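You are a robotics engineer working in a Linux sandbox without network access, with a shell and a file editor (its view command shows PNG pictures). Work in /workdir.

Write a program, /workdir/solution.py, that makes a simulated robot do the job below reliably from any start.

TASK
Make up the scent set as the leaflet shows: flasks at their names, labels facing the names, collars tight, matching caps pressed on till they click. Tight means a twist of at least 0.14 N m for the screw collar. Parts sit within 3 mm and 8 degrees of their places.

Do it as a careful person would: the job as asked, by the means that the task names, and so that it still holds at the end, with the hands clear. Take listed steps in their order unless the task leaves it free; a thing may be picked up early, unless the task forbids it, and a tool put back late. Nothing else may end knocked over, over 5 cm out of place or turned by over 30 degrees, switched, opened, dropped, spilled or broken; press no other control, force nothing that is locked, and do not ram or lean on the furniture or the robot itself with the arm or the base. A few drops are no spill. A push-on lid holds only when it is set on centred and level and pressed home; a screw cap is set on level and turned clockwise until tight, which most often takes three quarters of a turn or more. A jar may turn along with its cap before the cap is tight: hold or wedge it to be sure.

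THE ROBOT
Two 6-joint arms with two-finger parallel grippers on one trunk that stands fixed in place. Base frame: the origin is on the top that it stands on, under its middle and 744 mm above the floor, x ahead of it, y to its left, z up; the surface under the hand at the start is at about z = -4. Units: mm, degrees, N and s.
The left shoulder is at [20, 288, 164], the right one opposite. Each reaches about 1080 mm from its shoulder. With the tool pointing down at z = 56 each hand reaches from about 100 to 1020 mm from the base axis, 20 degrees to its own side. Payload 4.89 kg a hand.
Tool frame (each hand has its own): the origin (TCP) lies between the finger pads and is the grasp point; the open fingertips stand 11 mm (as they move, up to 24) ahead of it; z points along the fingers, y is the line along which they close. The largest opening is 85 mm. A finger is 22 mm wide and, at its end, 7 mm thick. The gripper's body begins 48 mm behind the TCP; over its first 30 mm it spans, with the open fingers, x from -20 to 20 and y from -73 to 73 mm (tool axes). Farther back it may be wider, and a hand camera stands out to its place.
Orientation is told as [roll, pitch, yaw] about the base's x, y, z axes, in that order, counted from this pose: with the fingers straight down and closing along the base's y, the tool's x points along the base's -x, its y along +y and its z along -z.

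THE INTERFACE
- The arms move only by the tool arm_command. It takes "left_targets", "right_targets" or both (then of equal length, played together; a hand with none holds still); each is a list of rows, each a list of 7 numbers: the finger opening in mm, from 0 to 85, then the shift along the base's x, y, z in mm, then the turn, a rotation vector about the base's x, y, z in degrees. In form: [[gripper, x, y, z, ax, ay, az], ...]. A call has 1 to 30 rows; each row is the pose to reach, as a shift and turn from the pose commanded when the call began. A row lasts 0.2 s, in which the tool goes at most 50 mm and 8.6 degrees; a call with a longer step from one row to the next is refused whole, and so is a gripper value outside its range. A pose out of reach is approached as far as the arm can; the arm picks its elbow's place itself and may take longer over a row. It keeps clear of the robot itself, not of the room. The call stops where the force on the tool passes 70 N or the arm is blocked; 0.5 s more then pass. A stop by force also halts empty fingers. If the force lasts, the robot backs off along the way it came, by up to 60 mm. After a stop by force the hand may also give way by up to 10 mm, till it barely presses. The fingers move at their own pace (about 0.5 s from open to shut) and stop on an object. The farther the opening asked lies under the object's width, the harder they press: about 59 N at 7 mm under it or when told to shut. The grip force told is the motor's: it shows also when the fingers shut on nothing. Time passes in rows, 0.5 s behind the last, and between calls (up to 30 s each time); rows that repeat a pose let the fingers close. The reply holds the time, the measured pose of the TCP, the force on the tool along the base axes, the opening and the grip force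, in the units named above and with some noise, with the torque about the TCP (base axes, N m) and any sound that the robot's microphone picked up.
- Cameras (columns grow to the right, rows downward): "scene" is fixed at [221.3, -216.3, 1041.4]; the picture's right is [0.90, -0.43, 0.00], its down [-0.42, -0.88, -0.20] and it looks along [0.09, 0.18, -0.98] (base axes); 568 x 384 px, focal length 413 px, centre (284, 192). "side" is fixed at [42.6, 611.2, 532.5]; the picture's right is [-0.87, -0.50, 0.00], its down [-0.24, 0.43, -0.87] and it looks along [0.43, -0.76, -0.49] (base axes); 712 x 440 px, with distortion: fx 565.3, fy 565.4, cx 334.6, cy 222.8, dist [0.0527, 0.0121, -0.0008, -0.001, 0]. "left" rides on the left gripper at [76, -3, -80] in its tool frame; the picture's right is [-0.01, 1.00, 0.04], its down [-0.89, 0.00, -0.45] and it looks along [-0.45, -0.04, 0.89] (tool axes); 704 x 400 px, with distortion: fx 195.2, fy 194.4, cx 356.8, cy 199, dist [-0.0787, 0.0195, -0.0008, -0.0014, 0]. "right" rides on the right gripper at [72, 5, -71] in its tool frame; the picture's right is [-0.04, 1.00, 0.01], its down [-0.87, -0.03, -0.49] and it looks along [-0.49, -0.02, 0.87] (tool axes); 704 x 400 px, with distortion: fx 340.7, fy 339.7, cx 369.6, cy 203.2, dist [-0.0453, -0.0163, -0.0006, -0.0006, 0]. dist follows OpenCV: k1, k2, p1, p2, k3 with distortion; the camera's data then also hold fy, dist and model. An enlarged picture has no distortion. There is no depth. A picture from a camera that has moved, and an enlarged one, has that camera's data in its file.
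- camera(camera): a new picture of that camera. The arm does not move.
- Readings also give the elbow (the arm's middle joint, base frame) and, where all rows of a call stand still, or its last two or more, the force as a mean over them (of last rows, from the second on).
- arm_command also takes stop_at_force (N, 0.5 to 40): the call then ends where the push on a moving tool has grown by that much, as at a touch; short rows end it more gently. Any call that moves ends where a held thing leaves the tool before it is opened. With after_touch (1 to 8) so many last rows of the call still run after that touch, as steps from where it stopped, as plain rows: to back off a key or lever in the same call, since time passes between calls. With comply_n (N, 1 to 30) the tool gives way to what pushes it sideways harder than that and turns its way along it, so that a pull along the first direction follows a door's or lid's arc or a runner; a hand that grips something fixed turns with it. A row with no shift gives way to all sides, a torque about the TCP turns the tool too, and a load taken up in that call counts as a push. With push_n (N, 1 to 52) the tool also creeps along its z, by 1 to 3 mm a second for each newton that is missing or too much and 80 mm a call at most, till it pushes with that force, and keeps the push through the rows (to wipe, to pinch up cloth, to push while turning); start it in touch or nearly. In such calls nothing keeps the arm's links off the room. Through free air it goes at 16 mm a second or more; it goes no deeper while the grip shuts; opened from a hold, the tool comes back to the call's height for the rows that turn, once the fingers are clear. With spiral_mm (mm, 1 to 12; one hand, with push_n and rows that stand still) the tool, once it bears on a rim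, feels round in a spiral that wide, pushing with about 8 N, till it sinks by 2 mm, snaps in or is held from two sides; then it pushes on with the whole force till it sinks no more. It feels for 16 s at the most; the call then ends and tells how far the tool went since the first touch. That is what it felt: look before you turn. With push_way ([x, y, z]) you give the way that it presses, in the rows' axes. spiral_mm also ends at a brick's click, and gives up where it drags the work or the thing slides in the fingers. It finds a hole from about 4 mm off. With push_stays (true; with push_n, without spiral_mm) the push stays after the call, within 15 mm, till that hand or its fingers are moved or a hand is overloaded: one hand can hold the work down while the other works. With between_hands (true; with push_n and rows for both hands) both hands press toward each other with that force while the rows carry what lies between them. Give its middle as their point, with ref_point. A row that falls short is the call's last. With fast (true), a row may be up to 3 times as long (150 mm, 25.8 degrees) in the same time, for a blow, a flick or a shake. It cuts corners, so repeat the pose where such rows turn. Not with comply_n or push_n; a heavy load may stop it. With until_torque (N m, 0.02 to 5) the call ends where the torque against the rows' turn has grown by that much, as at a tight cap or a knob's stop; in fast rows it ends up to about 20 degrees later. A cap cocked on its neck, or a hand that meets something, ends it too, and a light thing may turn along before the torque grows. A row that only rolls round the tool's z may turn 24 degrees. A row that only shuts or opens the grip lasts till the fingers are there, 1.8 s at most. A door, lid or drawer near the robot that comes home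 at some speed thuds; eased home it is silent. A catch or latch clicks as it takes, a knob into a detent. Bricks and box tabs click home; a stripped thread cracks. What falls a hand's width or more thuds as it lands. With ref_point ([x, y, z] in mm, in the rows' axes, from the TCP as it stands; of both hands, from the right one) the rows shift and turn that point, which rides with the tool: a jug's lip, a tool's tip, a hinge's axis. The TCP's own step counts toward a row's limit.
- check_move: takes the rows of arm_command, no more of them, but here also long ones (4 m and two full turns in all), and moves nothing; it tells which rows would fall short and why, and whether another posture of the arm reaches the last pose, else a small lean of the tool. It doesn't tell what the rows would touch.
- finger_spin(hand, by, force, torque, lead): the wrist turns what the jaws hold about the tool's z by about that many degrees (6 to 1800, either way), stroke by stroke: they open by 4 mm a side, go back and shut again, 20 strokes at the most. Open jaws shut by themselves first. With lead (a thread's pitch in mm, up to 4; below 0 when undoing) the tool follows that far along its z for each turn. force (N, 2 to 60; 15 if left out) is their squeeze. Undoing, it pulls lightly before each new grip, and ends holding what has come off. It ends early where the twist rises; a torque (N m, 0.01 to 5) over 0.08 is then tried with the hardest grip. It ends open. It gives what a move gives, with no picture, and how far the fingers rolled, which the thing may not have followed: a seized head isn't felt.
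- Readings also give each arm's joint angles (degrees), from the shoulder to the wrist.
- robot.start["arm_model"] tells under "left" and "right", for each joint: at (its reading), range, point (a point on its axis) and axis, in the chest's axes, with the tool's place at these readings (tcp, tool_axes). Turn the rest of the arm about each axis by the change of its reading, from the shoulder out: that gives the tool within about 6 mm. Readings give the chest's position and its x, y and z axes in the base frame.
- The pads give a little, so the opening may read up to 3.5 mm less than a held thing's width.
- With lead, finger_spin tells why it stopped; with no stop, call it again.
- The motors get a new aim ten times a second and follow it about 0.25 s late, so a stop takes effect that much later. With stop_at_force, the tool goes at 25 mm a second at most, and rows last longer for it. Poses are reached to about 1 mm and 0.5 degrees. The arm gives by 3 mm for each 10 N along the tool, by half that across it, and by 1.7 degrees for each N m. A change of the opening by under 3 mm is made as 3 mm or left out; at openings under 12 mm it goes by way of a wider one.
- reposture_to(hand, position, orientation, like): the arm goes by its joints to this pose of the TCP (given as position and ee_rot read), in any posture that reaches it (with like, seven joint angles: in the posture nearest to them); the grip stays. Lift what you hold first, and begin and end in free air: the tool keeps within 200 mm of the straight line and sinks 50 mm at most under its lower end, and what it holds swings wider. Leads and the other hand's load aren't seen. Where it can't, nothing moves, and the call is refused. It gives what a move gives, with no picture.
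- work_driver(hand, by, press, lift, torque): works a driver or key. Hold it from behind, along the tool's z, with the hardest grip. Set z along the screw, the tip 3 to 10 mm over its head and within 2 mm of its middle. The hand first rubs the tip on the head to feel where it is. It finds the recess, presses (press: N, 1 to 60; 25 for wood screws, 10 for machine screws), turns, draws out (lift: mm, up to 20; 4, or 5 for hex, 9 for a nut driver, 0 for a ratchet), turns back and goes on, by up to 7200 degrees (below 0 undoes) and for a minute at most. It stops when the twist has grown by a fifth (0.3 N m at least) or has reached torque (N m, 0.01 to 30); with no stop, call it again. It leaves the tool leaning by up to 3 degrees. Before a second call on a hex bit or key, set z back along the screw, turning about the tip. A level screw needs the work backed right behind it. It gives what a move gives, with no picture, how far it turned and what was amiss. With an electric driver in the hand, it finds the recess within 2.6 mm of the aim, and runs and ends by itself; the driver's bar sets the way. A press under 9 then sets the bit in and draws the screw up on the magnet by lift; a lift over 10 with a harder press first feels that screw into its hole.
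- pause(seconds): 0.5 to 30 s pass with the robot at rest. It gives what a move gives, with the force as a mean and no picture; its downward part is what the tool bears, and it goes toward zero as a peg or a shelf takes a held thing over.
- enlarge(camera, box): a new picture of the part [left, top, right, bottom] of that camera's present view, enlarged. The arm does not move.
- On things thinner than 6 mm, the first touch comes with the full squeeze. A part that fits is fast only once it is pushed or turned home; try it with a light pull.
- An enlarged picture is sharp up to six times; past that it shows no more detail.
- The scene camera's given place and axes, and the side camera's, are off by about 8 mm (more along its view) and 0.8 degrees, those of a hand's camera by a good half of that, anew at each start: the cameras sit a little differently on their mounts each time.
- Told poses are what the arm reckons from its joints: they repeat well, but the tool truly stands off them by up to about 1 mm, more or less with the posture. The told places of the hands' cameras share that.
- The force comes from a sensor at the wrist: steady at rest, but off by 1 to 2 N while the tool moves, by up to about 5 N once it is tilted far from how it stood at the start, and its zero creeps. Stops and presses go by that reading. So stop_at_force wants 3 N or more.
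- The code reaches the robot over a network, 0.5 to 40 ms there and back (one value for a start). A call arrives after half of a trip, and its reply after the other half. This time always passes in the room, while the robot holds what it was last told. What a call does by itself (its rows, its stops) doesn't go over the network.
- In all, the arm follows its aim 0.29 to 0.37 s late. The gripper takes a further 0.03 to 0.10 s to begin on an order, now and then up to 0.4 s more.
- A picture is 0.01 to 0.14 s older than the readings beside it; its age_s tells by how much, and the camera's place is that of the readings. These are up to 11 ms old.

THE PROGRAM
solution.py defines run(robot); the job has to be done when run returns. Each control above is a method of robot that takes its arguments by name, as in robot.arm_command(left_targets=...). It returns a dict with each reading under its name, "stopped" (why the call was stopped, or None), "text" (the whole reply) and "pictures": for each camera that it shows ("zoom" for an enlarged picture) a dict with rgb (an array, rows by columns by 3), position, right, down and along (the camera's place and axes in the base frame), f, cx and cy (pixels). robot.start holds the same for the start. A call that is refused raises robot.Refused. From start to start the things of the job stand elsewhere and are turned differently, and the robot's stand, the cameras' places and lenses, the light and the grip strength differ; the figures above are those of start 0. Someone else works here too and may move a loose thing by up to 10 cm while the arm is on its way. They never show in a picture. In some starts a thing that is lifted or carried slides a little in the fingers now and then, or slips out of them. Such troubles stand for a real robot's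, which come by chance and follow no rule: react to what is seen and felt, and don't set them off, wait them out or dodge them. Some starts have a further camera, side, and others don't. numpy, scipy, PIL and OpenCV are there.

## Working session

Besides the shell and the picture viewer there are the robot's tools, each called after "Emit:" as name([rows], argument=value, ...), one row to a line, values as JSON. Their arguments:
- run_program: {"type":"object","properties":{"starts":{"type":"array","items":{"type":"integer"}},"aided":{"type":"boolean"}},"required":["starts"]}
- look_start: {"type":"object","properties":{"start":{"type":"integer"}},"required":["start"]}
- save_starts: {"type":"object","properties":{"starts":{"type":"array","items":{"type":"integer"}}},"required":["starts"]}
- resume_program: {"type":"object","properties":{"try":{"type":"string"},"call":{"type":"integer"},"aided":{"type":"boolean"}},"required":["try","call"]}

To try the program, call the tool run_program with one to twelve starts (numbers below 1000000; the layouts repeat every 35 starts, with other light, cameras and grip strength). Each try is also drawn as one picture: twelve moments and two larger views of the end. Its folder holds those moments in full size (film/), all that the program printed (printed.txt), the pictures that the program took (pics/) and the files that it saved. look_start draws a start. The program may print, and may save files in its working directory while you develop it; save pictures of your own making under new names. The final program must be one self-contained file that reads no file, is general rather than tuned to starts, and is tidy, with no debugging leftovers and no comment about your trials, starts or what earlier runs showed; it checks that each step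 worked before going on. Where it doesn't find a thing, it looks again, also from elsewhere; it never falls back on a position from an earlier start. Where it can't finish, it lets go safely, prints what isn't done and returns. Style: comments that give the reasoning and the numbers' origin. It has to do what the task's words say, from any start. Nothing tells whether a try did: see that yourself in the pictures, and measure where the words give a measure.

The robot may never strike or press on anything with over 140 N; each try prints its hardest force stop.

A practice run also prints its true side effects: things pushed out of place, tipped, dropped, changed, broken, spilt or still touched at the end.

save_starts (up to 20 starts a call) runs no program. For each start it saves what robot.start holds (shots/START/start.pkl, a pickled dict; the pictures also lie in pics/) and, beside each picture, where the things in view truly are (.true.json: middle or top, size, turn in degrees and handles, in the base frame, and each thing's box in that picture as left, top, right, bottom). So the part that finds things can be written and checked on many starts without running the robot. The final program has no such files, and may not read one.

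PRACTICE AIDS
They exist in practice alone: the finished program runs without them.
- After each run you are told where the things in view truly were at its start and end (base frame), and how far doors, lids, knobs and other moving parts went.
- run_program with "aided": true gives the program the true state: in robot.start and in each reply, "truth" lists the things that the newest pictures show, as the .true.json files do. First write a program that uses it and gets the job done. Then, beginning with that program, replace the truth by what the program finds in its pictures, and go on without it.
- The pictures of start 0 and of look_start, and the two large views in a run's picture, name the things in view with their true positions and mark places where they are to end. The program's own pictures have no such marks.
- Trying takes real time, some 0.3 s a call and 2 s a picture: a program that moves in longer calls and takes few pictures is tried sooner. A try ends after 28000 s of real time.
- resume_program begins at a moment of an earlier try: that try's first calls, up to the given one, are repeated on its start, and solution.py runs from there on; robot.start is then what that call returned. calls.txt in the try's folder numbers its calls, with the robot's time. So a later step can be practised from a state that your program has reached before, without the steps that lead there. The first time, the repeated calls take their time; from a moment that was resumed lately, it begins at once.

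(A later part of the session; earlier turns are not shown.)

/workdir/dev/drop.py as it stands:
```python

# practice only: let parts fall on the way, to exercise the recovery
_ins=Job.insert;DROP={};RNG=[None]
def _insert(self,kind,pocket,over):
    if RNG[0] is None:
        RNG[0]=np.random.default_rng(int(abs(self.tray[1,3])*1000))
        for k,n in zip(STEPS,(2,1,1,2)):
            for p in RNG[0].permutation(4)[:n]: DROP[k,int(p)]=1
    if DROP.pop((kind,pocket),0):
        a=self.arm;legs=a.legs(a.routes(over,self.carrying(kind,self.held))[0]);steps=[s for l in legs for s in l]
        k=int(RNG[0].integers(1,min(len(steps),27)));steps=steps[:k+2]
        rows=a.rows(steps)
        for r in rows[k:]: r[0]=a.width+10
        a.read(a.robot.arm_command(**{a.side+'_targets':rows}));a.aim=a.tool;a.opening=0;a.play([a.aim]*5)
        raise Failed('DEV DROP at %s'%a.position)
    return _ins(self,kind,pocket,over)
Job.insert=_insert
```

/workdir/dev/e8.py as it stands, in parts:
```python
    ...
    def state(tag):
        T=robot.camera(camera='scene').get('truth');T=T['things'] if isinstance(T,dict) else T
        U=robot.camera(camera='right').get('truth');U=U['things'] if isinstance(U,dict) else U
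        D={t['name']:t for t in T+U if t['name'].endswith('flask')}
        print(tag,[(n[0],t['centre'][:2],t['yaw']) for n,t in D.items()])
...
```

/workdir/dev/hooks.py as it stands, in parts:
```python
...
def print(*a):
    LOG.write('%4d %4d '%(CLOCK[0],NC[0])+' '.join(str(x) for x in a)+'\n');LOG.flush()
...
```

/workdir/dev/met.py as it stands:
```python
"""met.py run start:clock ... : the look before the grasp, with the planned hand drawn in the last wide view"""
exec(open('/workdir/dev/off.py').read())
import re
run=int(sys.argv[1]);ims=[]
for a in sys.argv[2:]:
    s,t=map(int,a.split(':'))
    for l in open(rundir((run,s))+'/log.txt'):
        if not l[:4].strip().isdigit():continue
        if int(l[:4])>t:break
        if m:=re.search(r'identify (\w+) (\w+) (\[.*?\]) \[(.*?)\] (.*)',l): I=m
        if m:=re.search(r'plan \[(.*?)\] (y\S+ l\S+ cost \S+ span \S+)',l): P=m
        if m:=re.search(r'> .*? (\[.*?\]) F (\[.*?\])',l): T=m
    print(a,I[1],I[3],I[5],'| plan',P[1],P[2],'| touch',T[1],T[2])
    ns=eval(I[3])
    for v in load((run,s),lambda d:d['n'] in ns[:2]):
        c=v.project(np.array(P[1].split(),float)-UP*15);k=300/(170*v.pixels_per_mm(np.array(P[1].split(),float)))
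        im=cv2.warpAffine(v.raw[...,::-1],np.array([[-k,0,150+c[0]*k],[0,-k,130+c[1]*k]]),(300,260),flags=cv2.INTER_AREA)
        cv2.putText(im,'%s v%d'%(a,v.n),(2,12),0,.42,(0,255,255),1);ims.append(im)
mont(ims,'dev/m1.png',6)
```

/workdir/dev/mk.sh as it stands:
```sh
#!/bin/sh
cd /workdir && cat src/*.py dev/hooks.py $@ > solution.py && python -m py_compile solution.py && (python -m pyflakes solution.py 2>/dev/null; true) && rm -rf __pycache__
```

Emit:
resume_program(try="031_start163", call=469, aided=true)

```text
start 163: the program ran to its end; ended at 564 s after 16 calls; force stops 0; side effects: the hand isn't clear of sc pump2; picture: runs/032_start163/film.png
truly, at the start (base frame, mm): rose flask middle [308.0, 219.0, 40.0], turned 55.0 degrees; spray pump middle [411.0, 175.0, 51.0], turned 9.0 degrees; violet flask middle [238.0, 67.0, 40.0], turned -108.0 degrees; spray pump middle [412.0, 126.0, 51.0], turned 71.0 degrees; lime flask middle [319.0, 69.0, 40.0], turned -53.0 degrees; spray pump middle [414.0, 77.0, 51.0], turned 9.0 degrees; amber flask middle [197.0, 212.0, 40.0], turned -144.0 degrees; spray pump middle [415.0, 28.0, 51.0], turned 59.0 degrees; screw collar middle [246.0, -315.0, 16.0], turned -88.0 degrees; pink flask cap middle [302.0, -392.0, 20.0], turned -132.0 degrees; screw collar middle [431.0, -227.0, 16.0], turned 152.0 degrees; purple flask cap middle [238.0, -408.0, 20.0], turned -162.0 degrees; screw collar middle [314.0, -313.0, 16.0], turned -88.0 degrees; green flask cap middle [372.0, -469.0, 20.0], turned 143.0 degrees; screw collar middle [412.0, -393.0, 16.0], turned 137.0 degrees; orange flask cap middle [471.0, -343.0, 20.0], turned -151.0 degrees
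truly, at the end (base frame, mm): rose flask middle [265.0, -28.0, 50.0], turned -90.0 degrees; spray pump middle [268.0, -95.0, 68.0], turned -6.0 degrees; violet flask middle [267.0, -95.0, 50.0], turned -88.0 degrees; spray pump middle [269.0, -162.0, 68.0], turned -35.0 degrees; lime flask middle [269.0, -162.0, 50.0], turned -89.0 degrees; spray pump middle [266.0, -28.0, 68.0], turned -9.0 degrees; amber flask middle [270.0, -228.0, 50.0], turned -89.0 degrees; spray pump middle [270.0, -229.0, 68.0], turned 88.0 degrees; screw collar middle [246.0, -315.0, 16.0], turned -88.0 degrees; pink flask cap middle [302.0, -392.0, 20.0], turned -132.0 degrees; screw collar middle [431.0, -227.0, 16.0], turned 152.0 degrees; purple flask cap middle [238.0, -408.0, 20.0], turned -162.0 degrees; screw collar middle [314.0, -313.0, 16.0], turned -88.0 degrees; green flask cap middle [372.0, -469.0, 20.0], turned 143.0 degrees; screw collar middle [265.0, -28.0, 84.0], turned 1.0 degrees; orange flask cap middle [471.0, -343.0, 20.0], turned -151.0 degrees
before [('r', [265.0, -29.0], -88.0), ('v', [267.0, -95.0], -88.0), ('l', [269.0, -162.0], -88.0), ('a', [272.0, -228.0], -88.0)]
the twist at the wrist rose to the torque asked for 891.0 [-1.0, 0.3, 0.2]
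spun [('r', [265.0, -28.0], -87.0), ('v', [267.0, -95.0], -88.0), ('l', [269.0, -162.0], -89.0), ('a', [270.0, -228.0], -89.0)]
[-0.7, 0.4, 0.6] [0.01, -0.09, -0.02]
gripped [('r', [265.0, -29.0], -88.0), ('v', [267.0, -95.0], -88.0), ('l', [269.0, -162.0], -89.0), ('a', [270.0, -228.0], -89.0)]
[-3.0, -0.8, 18.4] [-0.14, 0.01, -0.07]
stopped in row 4 (right hand): the torque grew by the amount asked; th [-0.3, 0.2, 1.3] [0.01, -0.12, -0.02]
twisted [('r', [265.0, -28.0], -90.0), ('v', [267.0, -95.0], -88.0), ('l', [269.0, -162.0], -89.0), ('a', [270.0, -228.0], -89.0)]
open [('r', [265.0, -28.0], -90.0), ('v', [267.0, -95.0], -88.0), ('l', [269.0, -162.0], -89.0), ('a', [270.0, -228.0], -89.0)]
```

```bash
cd /workdir && sed -i 's/^FORCE=10/FORCE=6/' dev/e8.py && cp dev/e8.py solution.py && head -3 solution.py; grep -h "'by'" runs/0[0-1]*/log.txt runs/0[0-1]*/printed.txt 2>/dev/null | grep -o "'force': [0-9.]*, 'torque': [0-9.]*" | sort | uniq -c
```

```text
import numpy as np
FORCE=6
def run(robot):
     68 'force': 20, 'torque': 0.2
```

Emit:
resume_program(try="031_start163", call=469, aided=true)

```text
start 163: the program ran to its end; ended at 564 s after 16 calls; force stops 0; side effects: the hand isn't clear of sc pump2; picture: runs/033_start163/film.png
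truly, at the start (base frame, mm): rose flask middle [308.0, 219.0, 40.0], turned 55.0 degrees; spray pump middle [411.0, 175.0, 51.0], turned 9.0 degrees; violet flask middle [238.0, 67.0, 40.0], turned -108.0 degrees; spray pump middle [412.0, 126.0, 51.0], turned 71.0 degrees; lime flask middle [319.0, 69.0, 40.0], turned -53.0 degrees; spray pump middle [414.0, 77.0, 51.0], turned 9.0 degrees; amber flask middle [197.0, 212.0, 40.0], turned -144.0 degrees; spray pump middle [415.0, 28.0, 51.0], turned 59.0 degrees; screw collar middle [246.0, -315.0, 16.0], turned -88.0 degrees; pink flask cap middle [302.0, -392.0, 20.0], turned -132.0 degrees; screw collar middle [431.0, -227.0, 16.0], turned 152.0 degrees; purple flask cap middle [238.0, -408.0, 20.0], turned -162.0 degrees; screw collar middle [314.0, -313.0, 16.0], turned -88.0 degrees; green flask cap middle [372.0, -469.0, 20.0], turned 143.0 degrees; screw collar middle [412.0, -393.0, 16.0], turned 137.0 degrees; orange flask cap middle [471.0, -343.0, 20.0], turned -151.0 degrees
truly, at the end (base frame, mm): rose flask middle [265.0, -28.0, 50.0], turned -90.0 degrees; spray pump middle [268.0, -95.0, 68.0], turned -6.0 degrees; violet flask middle [267.0, -95.0, 50.0], turned -88.0 degrees; spray pump middle [269.0, -162.0, 68.0], turned -35.0 degrees; lime flask middle [269.0, -162.0, 50.0], turned -89.0 degrees; spray pump middle [266.0, -28.0, 68.0], turned -9.0 degrees; amber flask middle [270.0, -228.0, 50.0], turned -89.0 degrees; spray pump middle [270.0, -229.0, 68.0], turned 88.0 degrees; screw collar middle [246.0, -315.0, 16.0], turned -88.0 degrees; pink flask cap middle [302.0, -392.0, 20.0], turned -132.0 degrees; screw collar middle [431.0, -227.0, 16.0], turned 152.0 degrees; purple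 flask cap middle [238.0, -408.0, 20.0], turned -162.0 degrees; screw collar middle [314.0, -313.0, 16.0], turned -88.0 degrees; green flask cap middle [372.0, -469.0, 20.0], turned 143.0 degrees; screw collar middle [265.0, -28.0, 84.0], turned 1.0 degrees; orange flask cap middle [471.0, -343.0, 20.0], turned -151.0 degrees
before [('r', [265.0, -29.0], -88.0), ('v', [267.0, -95.0], -88.0), ('l', [269.0, -162.0], -88.0), ('a', [272.0, -228.0], -88.0)]
the twist at the wrist rose to the torque asked for 891.0 [-1.0, 0.3, 0.2]
spun [('r', [265.0, -28.0], -87.0), ('v', [267.0, -95.0], -88.0), ('l', [269.0, -162.0], -89.0), ('a', [270.0, -228.0], -89.0)]
[-0.8, 0.5, 0.6] [-0.01, -0.1, -0.04]
gripped [('r', [265.0, -29.0], -88.0), ('v', [267.0, -95.0], -88.0), ('l', [269.0, -162.0], -89.0), ('a', [270.0, -228.0], -89.0)]
[-3.1, -0.8, 18.2] [-0.15, -0.01, -0.07]
stopped in row 4 (right hand): the torque grew by the amount asked; th [-0.5, 0.1, 1.0] [0.02, -0.15, -0.02]
twisted [('r', [265.0, -28.0], -90.0), ('v', [267.0, -95.0], -88.0), ('l', [269.0, -162.0], -89.0), ('a', [270.0, -228.0], -89.0)]
open [('r', [265.0, -28.0], -90.0), ('v', [267.0, -95.0], -88.0), ('l', [269.0, -162.0], -89.0), ('a', [270.0, -228.0], -89.0)]
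```

```bash
cd /workdir && sed -i 's/^FORCE=6/FORCE=10/' dev/e8.py && cat >> dev/e8.py <<'EOF'
    z=np.mean([robot.pause(seconds=.5)['right_ft_torque'][2] for _ in range(6)]);print('zero',z)
    robot.arm_command(right_targets=[[0]*7])
    print([(round(r['right_ft_torque'][2]-z,2),r['right_force'][2]) for r in (robot.arm_command(right_targets=[[0,0,0,0,0,0,-1]]) for _ in range(8))])
    state('dragged')
EOF
cp dev/e8.py solution.py
```

```text
(no output)
```

Emit:
resume_program(try="031_start163", call=469, aided=true)

```text
start 163: the program ran to its end; ended at 580 s after 33 calls; force stops 0; side effects: sc collar3 is still touched; picture: runs/034_start163/film.png
truly, at the start (base frame, mm): rose flask middle [308.0, 219.0, 40.0], turned 55.0 degrees; spray pump middle [411.0, 175.0, 51.0], turned 9.0 degrees; violet flask middle [238.0, 67.0, 40.0], turned -108.0 degrees; spray pump middle [412.0, 126.0, 51.0], turned 71.0 degrees; lime flask middle [319.0, 69.0, 40.0], turned -53.0 degrees; spray pump middle [414.0, 77.0, 51.0], turned 9.0 degrees; amber flask middle [197.0, 212.0, 40.0], turned -144.0 degrees; spray pump middle [415.0, 28.0, 51.0], turned 59.0 degrees; screw collar middle [246.0, -315.0, 16.0], turned -88.0 degrees; pink flask cap middle [302.0, -392.0, 20.0], turned -132.0 degrees; screw collar middle [431.0, -227.0, 16.0], turned 152.0 degrees; purple flask cap middle [238.0, -408.0, 20.0], turned -162.0 degrees; screw collar middle [314.0, -313.0, 16.0], turned -88.0 degrees; green flask cap middle [372.0, -469.0, 20.0], turned 143.0 degrees; screw collar middle [412.0, -393.0, 16.0], turned 137.0 degrees; orange flask cap middle [471.0, -343.0, 20.0], turned -151.0 degrees
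truly, at the end (base frame, mm): rose flask middle [265.0, -28.0, 50.0], turned -91.0 degrees; spray pump middle [266.0, -95.0, 68.0], turned -7.0 degrees; violet flask middle [266.0, -95.0, 50.0], turned -89.0 degrees; spray pump middle [267.0, -162.0, 68.0], turned -36.0 degrees; lime flask middle [267.0, -162.0, 50.0], turned -90.0 degrees; spray pump middle [264.0, -28.0, 68.0], turned -10.0 degrees; amber flask middle [267.0, -228.0, 50.0], turned -90.0 degrees; spray pump middle [267.0, -229.0, 68.0], turned 88.0 degrees; screw collar middle [246.0, -315.0, 16.0], turned -88.0 degrees; pink flask cap middle [302.0, -392.0, 20.0], turned -132.0 degrees; screw collar middle [431.0, -227.0, 16.0], turned 152.0 degrees; purple flask cap middle [238.0, -408.0, 20.0], turned -162.0 degrees; screw collar middle [314.0, -313.0, 16.0], turned -88.0 degrees; green flask cap middle [372.0, -469.0, 20.0], turned 143.0 degrees; screw collar middle [265.0, -28.0, 85.0], turned -2.0 degrees; orange flask cap middle [471.0, -343.0, 20.0], turned -151.0 degrees
before [('r', [265.0, -29.0], -88.0), ('v', [267.0, -95.0], -88.0), ('l', [269.0, -162.0], -88.0), ('a', [272.0, -228.0], -88.0)]
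the twist at the wrist rose to the torque asked for 891.0 [-0.4, 0.5, -0.2]
spun [('r', [265.0, -28.0], -86.0), ('v', [267.0, -95.0], -88.0), ('l', [269.0, -162.0], -88.0), ('a', [272.0, -228.0], -88.0)]
[-0.8, 0.4, 0.7] [-0.03, -0.13, -0.02]
gripped [('r', [265.0, -28.0], -87.0), ('v', [267.0, -95.0], -88.0), ('l', [269.0, -162.0], -88.0), ('a', [272.0, -228.0], -88.0)]
[-3.8, -3.4, 18.6] [-0.22, 0.09, -0.07]
stopped in row 4 (right hand): the torque grew by the amount asked; th [-0.4, 0.2, 1.6] [0.02, -0.12, -0.03]
twisted [('r', [265.0, -28.0], -89.0), ('v', [267.0, -95.0], -88.0), ('l', [269.0, -162.0], -88.0), ('a', [272.0, -228.0], -88.0)]
open [('r', [265.0, -28.0], -89.0), ('v', [267.0, -95.0], -88.0), ('l', [269.0, -162.0], -88.0), ('a', [272.0, -228.0], -88.0)]
zero -0.02666666666666667
[(np.float64(0.03), 0.2), (np.float64(0.25), 0.0), (np.float64(0.46), 0.5), (np.float64(0.54), 0.3), (np.float64(0.58), -0.2), (np.float64(0.56), 0.3), (np.float64(0.56), 0.0), (np.float64(0.54), 0.5)]
dragged [('r', [265.0, -28.0], -91.0), ('v', [266.0, -95.0], -89.0), ('l', [267.0, -162.0], -90.0), ('a', [267.0, -228.0], -90.0)]
```

```bash
cd /workdir && cat src/*.py > solution.py && cmp solution.py runs/031_start163/solution.py && echo restored
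```

```text
restored
```

```bash
cd /workdir && grep -H "> .*left the tool" runs/0*/log.txt | sed -E "s/runs\///; s/\/log.txt//; s/F \[.*stopped in//; s/: the held.*//" | cut -c1-110; grep -h -E "^ *[0-9]+ +[0-9]+ (rose|violet|lime|amber).*left the tool" runs/0*/log.txt | awk '{print $4}' | sort | uniq -c
```

```text
013_start27: 269  239    > {} [201.0, 367.8, 186.4]  row 5 (left hand)
016_start27:  86   82    > {} [316.4, 460.5, 183.8]  row 6 (left hand)
021_start22: 157  180    > {} [391.7, 54.5, 181.7]  row 5 (left hand)
021_start6: 243  259    > {} [309.4, 86.8, 218.8]  row 9 (left hand)
028_start99: 169  162    > {} [284.8, -7.4, 186.8]  row 6 (left hand)
029_start105: 758  662    > {} [337.5, 88.0, 189.2]  row 6 (left hand)
029_start105: 919  815    > {} [359.4, 106.6, 153.5]  row 5 (left hand)
030_start140: 431  395    > {} [432.4, 114.2, 220.1]  row 5 (left hand)
      6 flask:
      2 pump:
```

```bash
cd /workdir && sed -e 's/zip(STEPS,(2,1,1,2))/zip(STEPS,(3,3))/' -e 's/RNG\[0\].integers(1,min(len(steps),27))/min(RNG[0].integers(3,7),len(steps)-1)/' dev/drop.py > dev/drop2.py && echo 'STEPS=STEPS[:2]' >> dev/drop2.py && diff dev/drop.py dev/drop2.py; dev/mk.sh dev/drop2.py; rm -rf runs/00*/pics runs/01[0-5]*/pics 2>/dev/null; df -h /workdir | tail -1
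```

```text
7c7
<         for k,n in zip(STEPS,(2,1,1,2)):
---
>         for k,n in zip(STEPS,(3,3)):
11c11
<         k=int(RNG[0].integers(1,min(len(steps),27)));steps=steps[:k+2]
---
>         k=int(min(RNG[0].integers(3,7),len(steps)-1));steps=steps[:k+2]
17a18
> STEPS=STEPS[:2]
/dev/vda        252G   11G   71G  14% /
```

Emit:
run_program(starts=[164,165,166,167,168,169,170,171,172,173], aided=true)

```text
start 164: the program ran to its end; ended at 1524 s after 1563 calls; force stops 0; side effects: none; picture: runs/035_start164/film.png
truly, at the start (base frame, mm): rose flask middle [393.0, 207.0, 41.0], turned 23.0 degrees; spray pump middle [470.0, 182.0, 52.0], turned -94.0 degrees; violet flask middle [295.0, 95.0, 41.0], turned -114.0 degrees; spray pump middle [467.0, 135.0, 52.0], turned -94.0 degrees; lime flask middle [373.0, 90.0, 41.0], turned -59.0 degrees; spray pump middle [464.0, 88.0, 52.0], turned -132.0 degrees; amber flask middle [258.0, 196.0, 41.0], turned -119.0 degrees; spray pump middle [461.0, 41.0, 52.0], turned 125.0 degrees; screw collar middle [266.0, -270.0, 19.0], turned -94.0 degrees; pink flask cap middle [333.0, -369.0, 23.0], turned 79.0 degrees; screw collar middle [488.0, -191.0, 19.0], turned -138.0 degrees; purple flask cap middle [321.0, -407.0, 23.0], turned -100.0 degrees; screw collar middle [370.0, -231.0, 19.0], turned 120.0 degrees; green flask cap middle [408.0, -480.0, 12.0], turned -49.0 degrees; screw collar middle [405.0, -305.0, 19.0], turned 143.0 degrees; orange flask cap middle [442.0, -286.0, 23.0], turned 43.0 degrees
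truly, at the end (base frame, mm): rose flask middle [311.0, 1.0, 51.0], turned -94.0 degrees; spray pump middle [303.0, -126.0, 68.0], turned -125.0 degrees; violet flask middle [307.0, -62.0, 51.0], turned -94.0 degrees; spray pump middle [307.0, -63.0, 68.0], turned -71.0 degrees; lime flask middle [303.0, -126.0, 51.0], turned -94.0 degrees; spray pump middle [311.0, 1.0, 68.0], turned -57.0 degrees; amber flask middle [298.0, -190.0, 51.0], turned -94.0 degrees; spray pump middle [298.0, -190.0, 68.0], turned -94.0 degrees; screw collar middle [266.0, -270.0, 19.0], turned -94.0 degrees; pink flask cap middle [333.0, -369.0, 23.0], turned 79.0 degrees; screw collar middle [488.0, -191.0, 19.0], turned -138.0 degrees; purple flask cap middle [321.0, -407.0, 23.0], turned -100.0 degrees; screw collar middle [370.0, -231.0, 19.0], turned 120.0 degrees; green flask cap middle [408.0, -480.0, 12.0], turned -49.0 degrees; screw collar middle [405.0, -305.0, 19.0], turned 143.0 degrees; orange flask cap middle [442.0, -286.0, 23.0], turned 43.0 degrees

start 165: the program ran to its end; ended at 1611 s after 1806 calls; force stops 0; side effects: none; picture: runs/035_start165/film.png
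truly, at the start (base frame, mm): rose flask middle [368.0, 374.0, 23.0], turned -114.0 degrees; spray pump middle [448.0, 268.0, 44.0], turned -75.0 degrees; violet flask middle [271.0, 189.0, 34.0], turned -116.0 degrees; spray pump middle [443.0, 222.0, 44.0], turned -96.0 degrees; lime flask middle [348.0, 180.0, 34.0], turned -61.0 degrees; spray pump middle [438.0, 175.0, 44.0], turned -96.0 degrees; amber flask middle [244.0, 300.0, 34.0], turned 176.0 degrees; spray pump middle [433.0, 129.0, 44.0], turned -96.0 degrees; screw collar middle [227.0, -172.0, 11.0], turned -96.0 degrees; pink flask cap middle [433.0, -239.0, 15.0], turned -30.0 degrees; screw collar middle [220.0, -232.0, 11.0], turned -96.0 degrees; purple flask cap middle [429.0, -171.0, 15.0], turned 168.0 degrees; screw collar middle [332.0, -149.0, 11.0], turned -21.0 degrees; green flask cap middle [361.0, -397.0, 5.0], turned -50.0 degrees; screw collar middle [284.0, -314.0, 11.0], turned 152.0 degrees; orange flask cap middle [357.0, -250.0, 15.0], turned 123.0 degrees
truly, at the end (base frame, mm): rose flask middle [284.0, 96.0, 43.0], turned -96.0 degrees; spray pump middle [270.0, -31.0, 61.0], turned -150.0 degrees; violet flask middle [277.0, 33.0, 43.0], turned -96.0 degrees; spray pump middle [277.0, 32.0, 61.0], turned 115.0 degrees; lime flask middle [269.0, -30.0, 43.0], turned -96.0 degrees; spray pump middle [284.0, 95.0, 61.0], turned -111.0 degrees; amber flask middle [263.0, -94.0, 43.0], turned -96.0 degrees; spray pump middle [477.0, 267.0, 11.0], turned -9.0 degrees; screw collar middle [227.0, -172.0, 11.0], turned -96.0 degrees; pink flask cap middle [433.0, -239.0, 15.0], turned -30.0 degrees; screw collar middle [220.0, -232.0, 11.0], turned -96.0 degrees; purple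 flask cap middle [429.0, -171.0, 15.0], turned 168.0 degrees; screw collar middle [332.0, -149.0, 11.0], turned -21.0 degrees; green flask cap middle [361.0, -397.0, 5.0], turned -50.0 degrees; screw collar middle [284.0, -314.0, 11.0], turned 152.0 degrees; orange flask cap middle [357.0, -250.0, 15.0], turned 123.0 degrees

start 166: the program ran to its end; ended at 1177 s after 1225 calls; force stops 0; side effects: none; picture: runs/035_start166/film.png
truly, at the start (base frame, mm): rose flask middle [334.0, 216.0, 39.0], turned -109.0 degrees; spray pump middle [451.0, 164.0, 50.0], turned -94.0 degrees; violet flask middle [275.0, 77.0, 39.0], turned -114.0 degrees; spray pump middle [448.0, 117.0, 50.0], turned -94.0 degrees; lime flask middle [353.0, 72.0, 39.0], turned -59.0 degrees; spray pump middle [445.0, 70.0, 50.0], turned -78.0 degrees; amber flask middle [203.0, 218.0, 29.0], turned -67.0 degrees; spray pump middle [441.0, 23.0, 50.0], turned 74.0 degrees; screw collar middle [244.0, -290.0, 16.0], turned -94.0 degrees; pink flask cap middle [339.0, -336.0, 20.0], turned 17.0 degrees; screw collar middle [176.0, -384.0, 6.0], turned 102.0 degrees; purple flask cap middle [404.0, -365.0, 20.0], turned -112.0 degrees; screw collar middle [404.0, -447.0, 16.0], turned 9.0 degrees; green flask cap middle [288.0, -431.0, 20.0], turned 10.0 degrees; screw collar middle [435.0, -287.0, 16.0], turned 111.0 degrees; orange flask cap middle [370.0, -250.0, 20.0], turned 127.0 degrees
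truly, at the end (base frame, mm): rose flask middle [291.0, -16.0, 49.0], turned -94.0 degrees; spray pump middle [291.0, -16.0, 67.0], turned -94.0 degrees; violet flask middle [287.0, -81.0, 49.0], turned -94.0 degrees; spray pump middle [403.0, 20.0, 16.0], turned 179.0 degrees; lime flask middle [404.0, 73.0, 22.0], turned -63.0 degrees; spray pump middle [277.0, -208.0, 67.0], turned 178.0 degrees; amber flask middle [277.0, -209.0, 49.0], turned -94.0 degrees; spray pump middle [287.0, -82.0, 67.0], turned 119.0 degrees; screw collar middle [244.0, -290.0, 16.0], turned -94.0 degrees; pink flask cap middle [339.0, -336.0, 20.0], turned 17.0 degrees; screw collar middle [176.0, -384.0, 6.0], turned 102.0 degrees; purple flask cap middle [404.0, -365.0, 20.0], turned -112.0 degrees; screw collar middle [404.0, -447.0, 16.0], turned 9.0 degrees; green flask cap middle [288.0, -431.0, 20.0], turned 10.0 degrees; screw collar middle [435.0, -287.0, 16.0], turned 111.0 degrees; orange flask cap middle [371.0, -250.0, 20.0], turned 127.0 degrees

start 167: the program ran to its end; ended at 1101 s after 1348 calls; force stops 0; side effects: none; picture: runs/035_start167/film.png
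truly, at the start (base frame, mm): rose flask middle [307.0, 491.0, 25.0], turned -57.0 degrees; spray pump middle [396.0, 413.0, 45.0], turned -85.0 degrees; violet flask middle [239.0, 301.0, 35.0], turned -105.0 degrees; spray pump middle [400.0, 367.0, 45.0], turned 102.0 degrees; lime flask middle [315.0, 309.0, 35.0], turned -50.0 degrees; spray pump middle [404.0, 321.0, 45.0], turned -85.0 degrees; amber flask middle [187.0, 384.0, 35.0], turned -126.0 degrees; spray pump middle [408.0, 275.0, 45.0], turned -85.0 degrees; screw collar middle [267.0, -58.0, 13.0], turned -85.0 degrees; pink flask cap middle [394.0, 68.0, 17.0], turned -47.0 degrees; screw collar middle [215.0, -163.0, 3.0], turned -164.0 degrees; purple flask cap middle [473.0, -47.0, 17.0], turned -29.0 degrees; screw collar middle [332.0, -52.0, 13.0], turned -85.0 degrees; green flask cap middle [403.0, -208.0, 17.0], turned -177.0 degrees; screw collar middle [337.0, -112.0, 13.0], turned -85.0 degrees; orange flask cap middle [402.0, -105.0, 17.0], turned 15.0 degrees
truly, at the end (base frame, mm): rose flask middle [270.0, 213.0, 44.0], turned -85.0 degrees; spray pump middle [287.0, 26.0, 62.0], turned 126.0 degrees; violet flask middle [275.0, 150.0, 44.0], turned -85.0 degrees; spray pump middle [443.0, 207.0, 13.0], turned -154.0 degrees; lime flask middle [369.0, 289.0, 18.0], turned 3.0 degrees; spray pump middle [270.0, 213.0, 62.0], turned -34.0 degrees; amber flask middle [287.0, 25.0, 44.0], turned -84.0 degrees; spray pump middle [275.0, 151.0, 62.0], turned -160.0 degrees; screw collar middle [267.0, -58.0, 13.0], turned -85.0 degrees; pink flask cap middle [394.0, 68.0, 17.0], turned -47.0 degrees; screw collar middle [215.0, -163.0, 3.0], turned -164.0 degrees; purple flask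 cap middle [473.0, -47.0, 17.0], turned -29.0 degrees; screw collar middle [332.0, -52.0, 13.0], turned -85.0 degrees; green flask cap middle [403.0, -208.0, 17.0], turned -177.0 degrees; screw collar middle [337.0, -112.0, 13.0], turned -85.0 degrees; orange flask cap middle [402.0, -105.0, 17.0], turned 15.0 degrees

start 168: the program ran to its end; ended at 1461 s after 1571 calls; force stops 0; side effects: none; picture: runs/035_start168/film.png
truly, at the start (base frame, mm): rose flask middle [357.0, 313.0, 44.0], turned 165.0 degrees; spray pump middle [476.0, 318.0, 54.0], turned -96.0 degrees; violet flask middle [290.0, 236.0, 44.0], turned -116.0 degrees; spray pump middle [470.0, 269.0, 54.0], turned 39.0 degrees; lime flask middle [370.0, 227.0, 44.0], turned -61.0 degrees; spray pump middle [465.0, 221.0, 54.0], turned 97.0 degrees; amber flask middle [194.0, 307.0, 33.0], turned 78.0 degrees; spray pump middle [459.0, 172.0, 54.0], turned 129.0 degrees; screw collar middle [243.0, -141.0, 20.0], turned -96.0 degrees; pink flask cap middle [270.0, -225.0, 24.0], turned 90.0 degrees; screw collar middle [468.0, -55.0, 20.0], turned -174.0 degrees; purple flask cap middle [256.0, -270.0, 24.0], turned -81.0 degrees; screw collar middle [310.0, -149.0, 20.0], turned -96.0 degrees; green flask cap middle [350.0, -114.0, 24.0], turned -132.0 degrees; screw collar middle [382.0, -298.0, 20.0], turned -177.0 degrees; orange flask cap middle [400.0, -202.0, 24.0], turned 93.0 degrees
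truly, at the end (base frame, mm): rose flask middle [302.0, 138.0, 53.0], turned -96.0 degrees; spray pump middle [296.0, 72.0, 72.0], turned 141.0 degrees; violet flask middle [295.0, 72.0, 53.0], turned -96.0 degrees; spray pump middle [522.0, 385.0, 10.0], turned -39.0 degrees; lime flask middle [288.0, 6.0, 53.0], turned -96.0 degrees; spray pump middle [303.0, 138.0, 72.0], turned 111.0 degrees; amber flask middle [280.0, -59.0, 53.0], turned -96.0 degrees; spray pump middle [508.0, 55.0, 20.0], turned -143.0 degrees; screw collar middle [243.0, -141.0, 20.0], turned -96.0 degrees; pink flask cap middle [270.0, -225.0, 24.0], turned 90.0 degrees; screw collar middle [468.0, -55.0, 20.0], turned -174.0 degrees; purple flask cap middle [256.0, -270.0, 24.0], turned -81.0 degrees; screw collar middle [310.0, -149.0, 20.0], turned -96.0 degrees; green flask cap middle [350.0, -114.0, 24.0], turned -132.0 degrees; screw collar middle [382.0, -298.0, 20.0], turned -177.0 degrees; orange flask cap middle [400.0, -202.0, 24.0], turned 93.0 degrees

start 169: the program ran to its end; ended at 2600 s after 2817 calls; force stops 0; side effects: none; picture: runs/035_start169/film.png
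truly, at the start (base frame, mm): rose flask middle [348.0, 207.0, 38.0], turned 128.0 degrees; spray pump middle [468.0, 133.0, 48.0], turned -3.0 degrees; violet flask middle [283.0, 51.0, 38.0], turned -116.0 degrees; spray pump middle [463.0, 85.0, 48.0], turned -96.0 degrees; lime flask middle [363.0, 42.0, 38.0], turned -61.0 degrees; spray pump middle [457.0, 36.0, 48.0], turned -16.0 degrees; amber flask middle [226.0, 182.0, 27.0], turned -115.0 degrees; spray pump middle [452.0, -12.0, 48.0], turned -96.0 degrees; screw collar middle [236.0, -325.0, 14.0], turned -96.0 degrees; pink flask cap middle [298.0, -438.0, 18.0], turned -15.0 degrees; screw collar middle [200.0, -440.0, 14.0], turned -119.0 degrees; purple flask cap middle [385.0, -456.0, 18.0], turned -93.0 degrees; screw collar middle [303.0, -332.0, 14.0], turned -96.0 degrees; green flask cap middle [357.0, -193.0, 18.0], turned -147.0 degrees; screw collar middle [296.0, -395.0, 14.0], turned -96.0 degrees; orange flask cap middle [348.0, -335.0, 18.0], turned 33.0 degrees
truly, at the end (base frame, mm): rose flask middle [430.0, 251.0, 10.0], turned 16.0 degrees; spray pump middle [465.0, 87.0, 12.0], turned -44.0 degrees; violet flask middle [288.0, -112.0, 47.0], turned -96.0 degrees; spray pump middle [281.0, -177.0, 66.0], turned -81.0 degrees; lime flask middle [281.0, -178.0, 47.0], turned -96.0 degrees; spray pump middle [289.0, -113.0, 66.0], turned 43.0 degrees; amber flask middle [274.0, -243.0, 47.0], turned -97.0 degrees; spray pump middle [335.0, -78.0, 14.0], turned 6.0 degrees; screw collar middle [236.0, -325.0, 14.0], turned -96.0 degrees; pink flask cap middle [298.0, -438.0, 18.0], turned -15.0 degrees; screw collar middle [200.0, -440.0, 14.0], turned -119.0 degrees; purple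 flask cap middle [385.0, -456.0, 18.0], turned -93.0 degrees; screw collar middle [304.0, -333.0, 14.0], turned -96.0 degrees; green flask cap middle [358.0, -193.0, 18.0], turned -147.0 degrees; screw collar middle [296.0, -395.0, 14.0], turned -96.0 degrees; orange flask cap middle [348.0, -335.0, 18.0], turned 33.0 degrees

start 170: the program ran to its end; ended at 1689 s after 1643 calls; force stops 0; side effects: none; picture: runs/035_start170/film.png
truly, at the start (base frame, mm): rose flask middle [342.0, 264.0, 40.0], turned 94.0 degrees; spray pump middle [458.0, 252.0, 50.0], turned -94.0 degrees; violet flask middle [283.0, 164.0, 40.0], turned -114.0 degrees; spray pump middle [455.0, 205.0, 50.0], turned -170.0 degrees; lime flask middle [361.0, 159.0, 40.0], turned -59.0 degrees; spray pump middle [452.0, 158.0, 50.0], turned 143.0 degrees; amber flask middle [191.0, 313.0, 29.0], turned -29.0 degrees; spray pump middle [449.0, 111.0, 50.0], turned -45.0 degrees; screw collar middle [254.0, -203.0, 17.0], turned -94.0 degrees; pink flask cap middle [406.0, -179.0, 21.0], turned -11.0 degrees; screw collar middle [381.0, -349.0, 17.0], turned 74.0 degrees; purple flask cap middle [336.0, -314.0, 21.0], turned 73.0 degrees; screw collar middle [320.0, -207.0, 17.0], turned -94.0 degrees; green flask cap middle [383.0, -292.0, 21.0], turned -56.0 degrees; screw collar middle [290.0, -295.0, 17.0], turned -164.0 degrees; orange flask cap middle [408.0, -104.0, 21.0], turned -128.0 degrees
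truly, at the end (base frame, mm): rose flask middle [300.0, 70.0, 49.0], turned -94.0 degrees; spray pump middle [300.0, 70.0, 67.0], turned -109.0 degrees; violet flask middle [295.0, 7.0, 49.0], turned -94.0 degrees; spray pump middle [279.0, 144.0, 17.0], turned -63.0 degrees; lime flask middle [291.0, -58.0, 49.0], turned -94.0 degrees; spray pump middle [291.0, -57.0, 67.0], turned 57.0 degrees; amber flask middle [287.0, -122.0, 49.0], turned -94.0 degrees; spray pump middle [296.0, 7.0, 67.0], turned -61.0 degrees; screw collar middle [254.0, -203.0, 17.0], turned -94.0 degrees; pink flask cap middle [406.0, -179.0, 21.0], turned -11.0 degrees; screw collar middle [381.0, -349.0, 17.0], turned 74.0 degrees; purple flask cap middle [336.0, -314.0, 21.0], turned 73.0 degrees; screw collar middle [320.0, -207.0, 17.0], turned -94.0 degrees; green flask cap middle [383.0, -291.0, 21.0], turned -56.0 degrees; screw collar middle [290.0, -295.0, 17.0], turned -164.0 degrees; orange flask cap middle [408.0, -104.0, 21.0], turned -128.0 degrees

start 171: the program ran to its end; ended at 1657 s after 2689 calls; force stops 0; side effects: none; picture: runs/035_start171/film.png
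truly, at the start (base frame, mm): rose flask middle [262.0, 504.0, 10.0], turned -170.0 degrees; spray pump middle [419.0, 419.0, 49.0], turned 47.0 degrees; violet flask middle [156.0, 379.0, 27.0], turned -71.0 degrees; spray pump middle [423.0, 371.0, 49.0], turned -85.0 degrees; lime flask middle [334.0, 310.0, 38.0], turned -50.0 degrees; spray pump middle [427.0, 323.0, 49.0], turned 129.0 degrees; amber flask middle [214.0, 407.0, 38.0], turned 22.0 degrees; spray pump middle [430.0, 275.0, 49.0], turned -85.0 degrees; screw collar middle [280.0, -71.0, 15.0], turned -85.0 degrees; pink flask cap middle [442.0, -164.0, 19.0], turned 106.0 degrees; screw collar middle [433.0, 78.0, 15.0], turned 85.0 degrees; purple flask cap middle [278.0, -168.0, 19.0], turned 103.0 degrees; screw collar middle [347.0, -65.0, 15.0], turned -85.0 degrees; green flask cap middle [424.0, -105.0, 19.0], turned -174.0 degrees; screw collar middle [352.0, -128.0, 15.0], turned -85.0 degrees; orange flask cap middle [391.0, 54.0, 19.0], turned -121.0 degrees
truly, at the end (base frame, mm): rose flask middle [285.0, 211.0, 48.0], turned -85.0 degrees; spray pump middle [295.0, 81.0, 66.0], turned 110.0 degrees; violet flask middle [291.0, 147.0, 48.0], turned -85.0 degrees; spray pump middle [285.0, 212.0, 66.0], turned -40.0 degrees; lime flask middle [295.0, 81.0, 48.0], turned -85.0 degrees; spray pump middle [517.0, 209.0, 4.0], turned 158.0 degrees; amber flask middle [390.0, 260.0, 21.0], turned -178.0 degrees; spray pump middle [291.0, 147.0, 66.0], turned -171.0 degrees; screw collar middle [280.0, -71.0, 15.0], turned -85.0 degrees; pink flask cap middle [442.0, -164.0, 19.0], turned 106.0 degrees; screw collar middle [433.0, 78.0, 15.0], turned 85.0 degrees; purple flask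 cap middle [278.0, -168.0, 19.0], turned 103.0 degrees; screw collar middle [347.0, -65.0, 15.0], turned -85.0 degrees; green flask cap middle [424.0, -105.0, 19.0], turned -174.0 degrees; screw collar middle [352.0, -128.0, 15.0], turned -85.0 degrees; orange flask cap middle [391.0, 54.0, 19.0], turned -121.0 degrees

start 172: the program ran to its end; ended at 1701 s after 1898 calls; force stops 0; side effects: none; picture: runs/035_start172/film.png
truly, at the start (base frame, mm): rose flask middle [363.0, 409.0, 34.0], turned -8.0 degrees; spray pump middle [460.0, 316.0, 55.0], turned -96.0 degrees; violet flask middle [273.0, 232.0, 45.0], turned -116.0 degrees; spray pump middle [455.0, 267.0, 55.0], turned -93.0 degrees; lime flask middle [354.0, 223.0, 45.0], turned -61.0 degrees; spray pump middle [449.0, 218.0, 55.0], turned -96.0 degrees; amber flask middle [259.0, 374.0, 45.0], turned -140.0 degrees; spray pump middle [444.0, 169.0, 55.0], turned -149.0 degrees; screw collar middle [227.0, -149.0, 21.0], turned -96.0 degrees; pink flask cap middle [325.0, -321.0, 25.0], turned -93.0 degrees; screw collar middle [352.0, -96.0, 21.0], turned 90.0 degrees; purple flask cap middle [322.0, -171.0, 25.0], turned -52.0 degrees; screw collar middle [377.0, -212.0, 21.0], turned -45.0 degrees; green flask cap middle [229.0, -260.0, 25.0], turned -128.0 degrees; screw collar middle [288.0, -219.0, 21.0], turned -96.0 degrees; orange flask cap middle [426.0, -145.0, 25.0], turned 26.0 degrees
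truly, at the end (base frame, mm): rose flask middle [286.0, 133.0, 54.0], turned -96.0 degrees; spray pump middle [278.0, 68.0, 73.0], turned -113.0 degrees; violet flask middle [279.0, 68.0, 54.0], turned -96.0 degrees; spray pump middle [286.0, 134.0, 73.0], turned -32.0 degrees; lime flask middle [271.0, 1.0, 54.0], turned -96.0 degrees; spray pump middle [257.0, 183.0, 21.0], turned -116.0 degrees; amber flask middle [264.0, -66.0, 54.0], turned -96.0 degrees; spray pump middle [271.0, 1.0, 73.0], turned 136.0 degrees; screw collar middle [227.0, -149.0, 21.0], turned -96.0 degrees; pink flask cap middle [325.0, -321.0, 25.0], turned -93.0 degrees; screw collar middle [352.0, -96.0, 21.0], turned 90.0 degrees; purple flask cap middle [322.0, -171.0, 25.0], turned -52.0 degrees; screw collar middle [377.0, -212.0, 21.0], turned -45.0 degrees; green flask cap middle [229.0, -260.0, 25.0], turned -128.0 degrees; screw collar middle [288.0, -219.0, 21.0], turned -96.0 degrees; orange flask cap middle [426.0, -145.0, 25.0], turned 26.0 degrees

start 173: the program ran to its end; ended at 1952 s after 2094 calls; force stops 0; side effects: none; picture: runs/035_start173/film.png
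truly, at the start (base frame, mm): rose flask middle [249.0, 450.0, 41.0], turned 81.0 degrees; spray pump middle [448.0, 413.0, 51.0], turned -22.0 degrees; violet flask middle [280.0, 309.0, 41.0], turned -109.0 degrees; spray pump middle [449.0, 366.0, 51.0], turned -139.0 degrees; lime flask middle [358.0, 311.0, 41.0], turned -54.0 degrees; spray pump middle [450.0, 318.0, 51.0], turned -89.0 degrees; amber flask middle [390.0, 471.0, 41.0], turned -90.0 degrees; spray pump middle [452.0, 271.0, 51.0], turned -139.0 degrees; screw collar middle [285.0, -61.0, 18.0], turned -89.0 degrees; pink flask cap middle [488.0, -12.0, 22.0], turned -128.0 degrees; screw collar middle [286.0, -123.0, 18.0], turned -89.0 degrees; purple flask cap middle [417.0, -127.0, 22.0], turned 126.0 degrees; screw collar middle [351.0, -59.0, 18.0], turned -89.0 degrees; green flask cap middle [432.0, -226.0, 22.0], turned -174.0 degrees; screw collar middle [343.0, -139.0, 18.0], turned 61.0 degrees; orange flask cap middle [450.0, 37.0, 22.0], turned -11.0 degrees
truly, at the end (base frame, mm): rose flask middle [305.0, 216.0, 50.0], turned -89.0 degrees; spray pump middle [307.0, 153.0, 68.0], turned -7.0 degrees; violet flask middle [307.0, 152.0, 50.0], turned -89.0 degrees; spray pump middle [533.0, 411.0, 7.0], turned 177.0 degrees; lime flask middle [309.0, 88.0, 50.0], turned -88.0 degrees; spray pump middle [305.0, 217.0, 68.0], turned -73.0 degrees; amber flask middle [310.0, 23.0, 50.0], turned -89.0 degrees; spray pump middle [309.0, 88.0, 68.0], turned -148.0 degrees; screw collar middle [285.0, -61.0, 18.0], turned -89.0 degrees; pink flask cap middle [488.0, -12.0, 22.0], turned -128.0 degrees; screw collar middle [286.0, -123.0, 18.0], turned -89.0 degrees; purple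 flask cap middle [417.0, -127.0, 22.0], turned 126.0 degrees; screw collar middle [351.0, -59.0, 18.0], turned -89.0 degrees; green flask cap middle [432.0, -226.0, 22.0], turned -174.0 degrees; screw collar middle [343.0, -139.0, 18.0], turned 61.0 degrees; orange flask cap middle [450.0, 37.0, 22.0], turned -11.0 degrees
```

```bash
cd /workdir && cat src/*.py > solution.py; for d in runs/035_*; do echo "== $(basename $d) $(grep -c '===== .* True' $d/log.txt) parts, $(grep -c 'DEV DROP' $d/log.txt) drops"; grep -E "^ *[0-9]+ +[0-9]+ [A-Za-z]|Error" $d/log.txt | grep -vE "Not done|DEV DROP|VERDICT OK" | awk '{$2="";print}' | cut -c1-90 | awk '{k=$0;sub(/^[0-9]+/,"",k)} k!=p{print} {p=k}' | head -8; done
```

```text
== 035_start164 8 parts, 6 drops
581  rose pump: the pump can't be made out in the hand
977  amber pump: the left arm finds no pump
1203  amber pump: the right hand can't get at the pump
1263  amber pump: the hand met something on its way down to the pump
== 035_start165 7 parts, 6 drops
217  violet flask: the flask is not seen in its place
968  amber pump: the left arm finds no pump
1278  amber pump: the right arm finds no pump
1432  amber pump: the left arm finds no pump
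1596  amber pump: the right arm finds no pump
1611  VERDICT [('spray pump', 3, [7.0, 63.0, 1.0], 0)] worst 62.5 tray moved d[0.3 0.3 0.0
== 035_start166 6 parts, 5 drops
163  violet flask: the flask is not seen in its place
401  lime flask: the hand met something on its way down to the flask
476  lime flask: the left hand can't get at the flask
663  lime flask: the hand met something on its way down to the flask
694  lime flask: the right hand can't get at the flask
755  lime flask: the hand met something on its way down to the flask
1177  VERDICT [('lime flask', 2, [122.0, 218.0, -27.0], 90), ('spray pump', 2, [-5.0, -63.
== 035_start167 6 parts, 5 drops
337  lime flask: the hand met something on its way down to the flask
364  lime flask: the left hand can't get at the flask
605  lime flask: the hand met something on its way down to the flask
637  lime flask: the left hand can't get at the flask
668  lime flask: the right hand can't get at the flask
716  lime flask: the hand met something on its way down to the flask
848  lime flask: the left arm stopped in row 25 (left hand): the arm was blocked (hand on 
1101  VERDICT [('lime flask', 2, [88.0, 200.0, -26.0], 90), ('spray pump', 2, [-6.0, 62.0,
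== 035_start168 6 parts, 5 drops
839  lime pump: the left hand can't get at the pump
1019  amber pump: the left arm finds no pump
1046  lime pump: the left hand can't get at the pump
1144  amber pump: the left hand can't get at the pump
1182  lime pump: the right hand can't get at the pump
1189  amber pump: the tray was not found
1252  lime pump: the hand met something on its way down to the pump
1292  lime pump: the left arm stopped in row 15 (left hand): the arm was blocked (hand on 
== 035_start169 5 parts, 5 drops
159  rose flask: the left hand can't get at the flask
299  lime flask: the hand met something on its way down to the flask
378  lime flask: the left hand can't get at the flask
495  rose flask: the left hand can't get at the flask
542  lime flask: the hand met something on its way down to the flask
569  lime flask: the left hand can't get at the flask
608  rose flask: the right hand can't get at the flask
633  lime flask: the right hand can't get at the flask
== 035_start170 7 parts, 6 drops
591  amber flask: the hand met something on its way down to the flask
1026  lime pump: the hand met something on its way down to the pump
1318  amber pump: the hand met something on its way down to the pump
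1347  amber pump: the left hand can't get at the pump
1406  amber pump: the hand met something on its way down to the pump
1435  amber pump: the left hand can't get at the pump
1472  amber pump: the right hand can't get at the pump
1532  amber pump: the hand met something on its way down to the pump
== 035_start171 6 parts, 5 drops
260  violet flask: the hand met something on its way down to the flask
300  violet flask: the left hand can't get at the flask
463  lime flask: the fingers, 0 mm apart, don't hold the flask
504  lime flask: the left hand can't get at the flask
646  amber flask: the hand met something on its way down to the flask
726  amber flask: the left hand can't get at the flask
1052  amber flask: the right hand can't get at the flask
1098  amber flask: the hand met something on its way down to the flask
== 035_start172 7 parts, 6 drops
1046  amber pump: the left arm finds no pump
1378  amber pump: the right arm finds no pump
1532  amber pump: the left arm finds no pump
1693  amber pump: the right arm finds no pump
1701  VERDICT [('spray pump', 3, [7.0, 67.0, 0.0], 0)] worst 66.6 tray moved d[ 0.4 0.2 -0
== 035_start173 7 parts, 5 drops
367  violet flask: the hand met something on its way down to the flask
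611  lime flask: the hand met something on its way down to the flask
645  lime flask: the left hand can't get at the flask
772  lime flask: the hand met something on its way down to the flask
1321  amber pump: the left arm finds no pump
1621  amber pump: the right arm finds no pump
1764  amber pump: the left arm finds no pump
1942  amber pump: the right arm finds no pump
```

```bash
cd /workdir && grep -H "was blocked" runs/035_*/log.txt | grep -v " > " | cut -c10-230; python dev/met.py 35 166:401 167:337 169:299 171:646 170:1318 168:1252 173:611 169:159 164:1263 2>&1 | cut -c1-200
```

```text
start167/log.txt: 848 1081 lime flask: the left arm stopped in row 25 (left hand): the arm was blocked (hand on something outside); the commanded pose is now the measured one
start168/log.txt:1292 1358 lime pump: the left arm stopped in row 15 (left hand): the arm was blocked (hand on something outside); the commanded pose is now the measured one
start168/log.txt:1334 1409 lime pump: the left arm stopped in row 15 (left hand): the arm was blocked (hand on something outside); the commanded pose is now the measured one
166:401 flask [89, 91] 0.70 [374.9  58.3  22.5] h116.4 t89.9 | plan 404.1  72.7  30.7 y-154 l57 cost 6.3 span 32 | touch [403.1, 72.2, 80.8] [-0.3, 1.2, -0.7]
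167:337 flask [75, 77] 0.76 [338.0 296.4  20.1] h76.8 t91.6 | plan 368.8 289.5  30.6 y-13 l15 cost 5.3 span 31 | touch [369.1, 290.2, 78.4] [-1.1, 0.1, 1.8]
169:299 flask [69, 71] 0.68 [383.7  45.8  19.5] h118.0 t88.9 | plan 417.4  63.6  30.7 y-152 l30 cost 6.1 span 33 | touch [417.1, 63.0, 80.2] [-1.9, 1.2, 0.7]
171:646 flask [127, 129] 0.73 [366.8 236.2  18.9] h136.6 t88.3 | plan 391.7 267.7  32.9 y46 l16 cost 8.7 span 41 | touch [391.8, 268.2, 74.4] [0.3, -0.3, 2.1]
170:1318 pump [280, 282] 0.69 [313.3 163.1  24.9] h-60.6 t98.8 | plan 241.2 122.6  34.6 y-150 l44 cost 5.8 span 12 | touch [241.2, 122.2, 43.7] [-1.2, 0.2, 2.4]
168:1252 pump [335, 337] 0.72 [485.7 367.2  13.9] h116.5 t97.4 | plan 554.1 401.2  26.0 y27 l15 cost 31.1 span 12 | touch [554.5, 401.0, 55.6] [1.7, 0.4, 0.2]
173:611 flask [124, 126] 0.68 [375.6 321.0  23.1] h131.4 t89.4 | plan 401.3 343.6  33.6 y-139 l44 cost 3.1 span 32 | touch [401.2, 343.0, 75.8] [0.2, 0.2, 0.4]
169:159 flask [40, 42] 0.78 [397.4 241.9   9.5] h105.8 t89.4 | plan 348.5 207.6  54.3 y129 l0 cost 0.0 span 33 | touch [344.6, 191.3, 186.1] [0.2, 0.0, -0.1]
164:1263 pump [348, 350] 0.78 [ 358.8 -168.7   22.5] h174.2 t96.9 | plan 367.0 -86.6  34.7 y-96 l44 cost 19.2 span 11 | touch [367.5, -86.6, 56.7] [2.3, -0.3, 1.5]
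```

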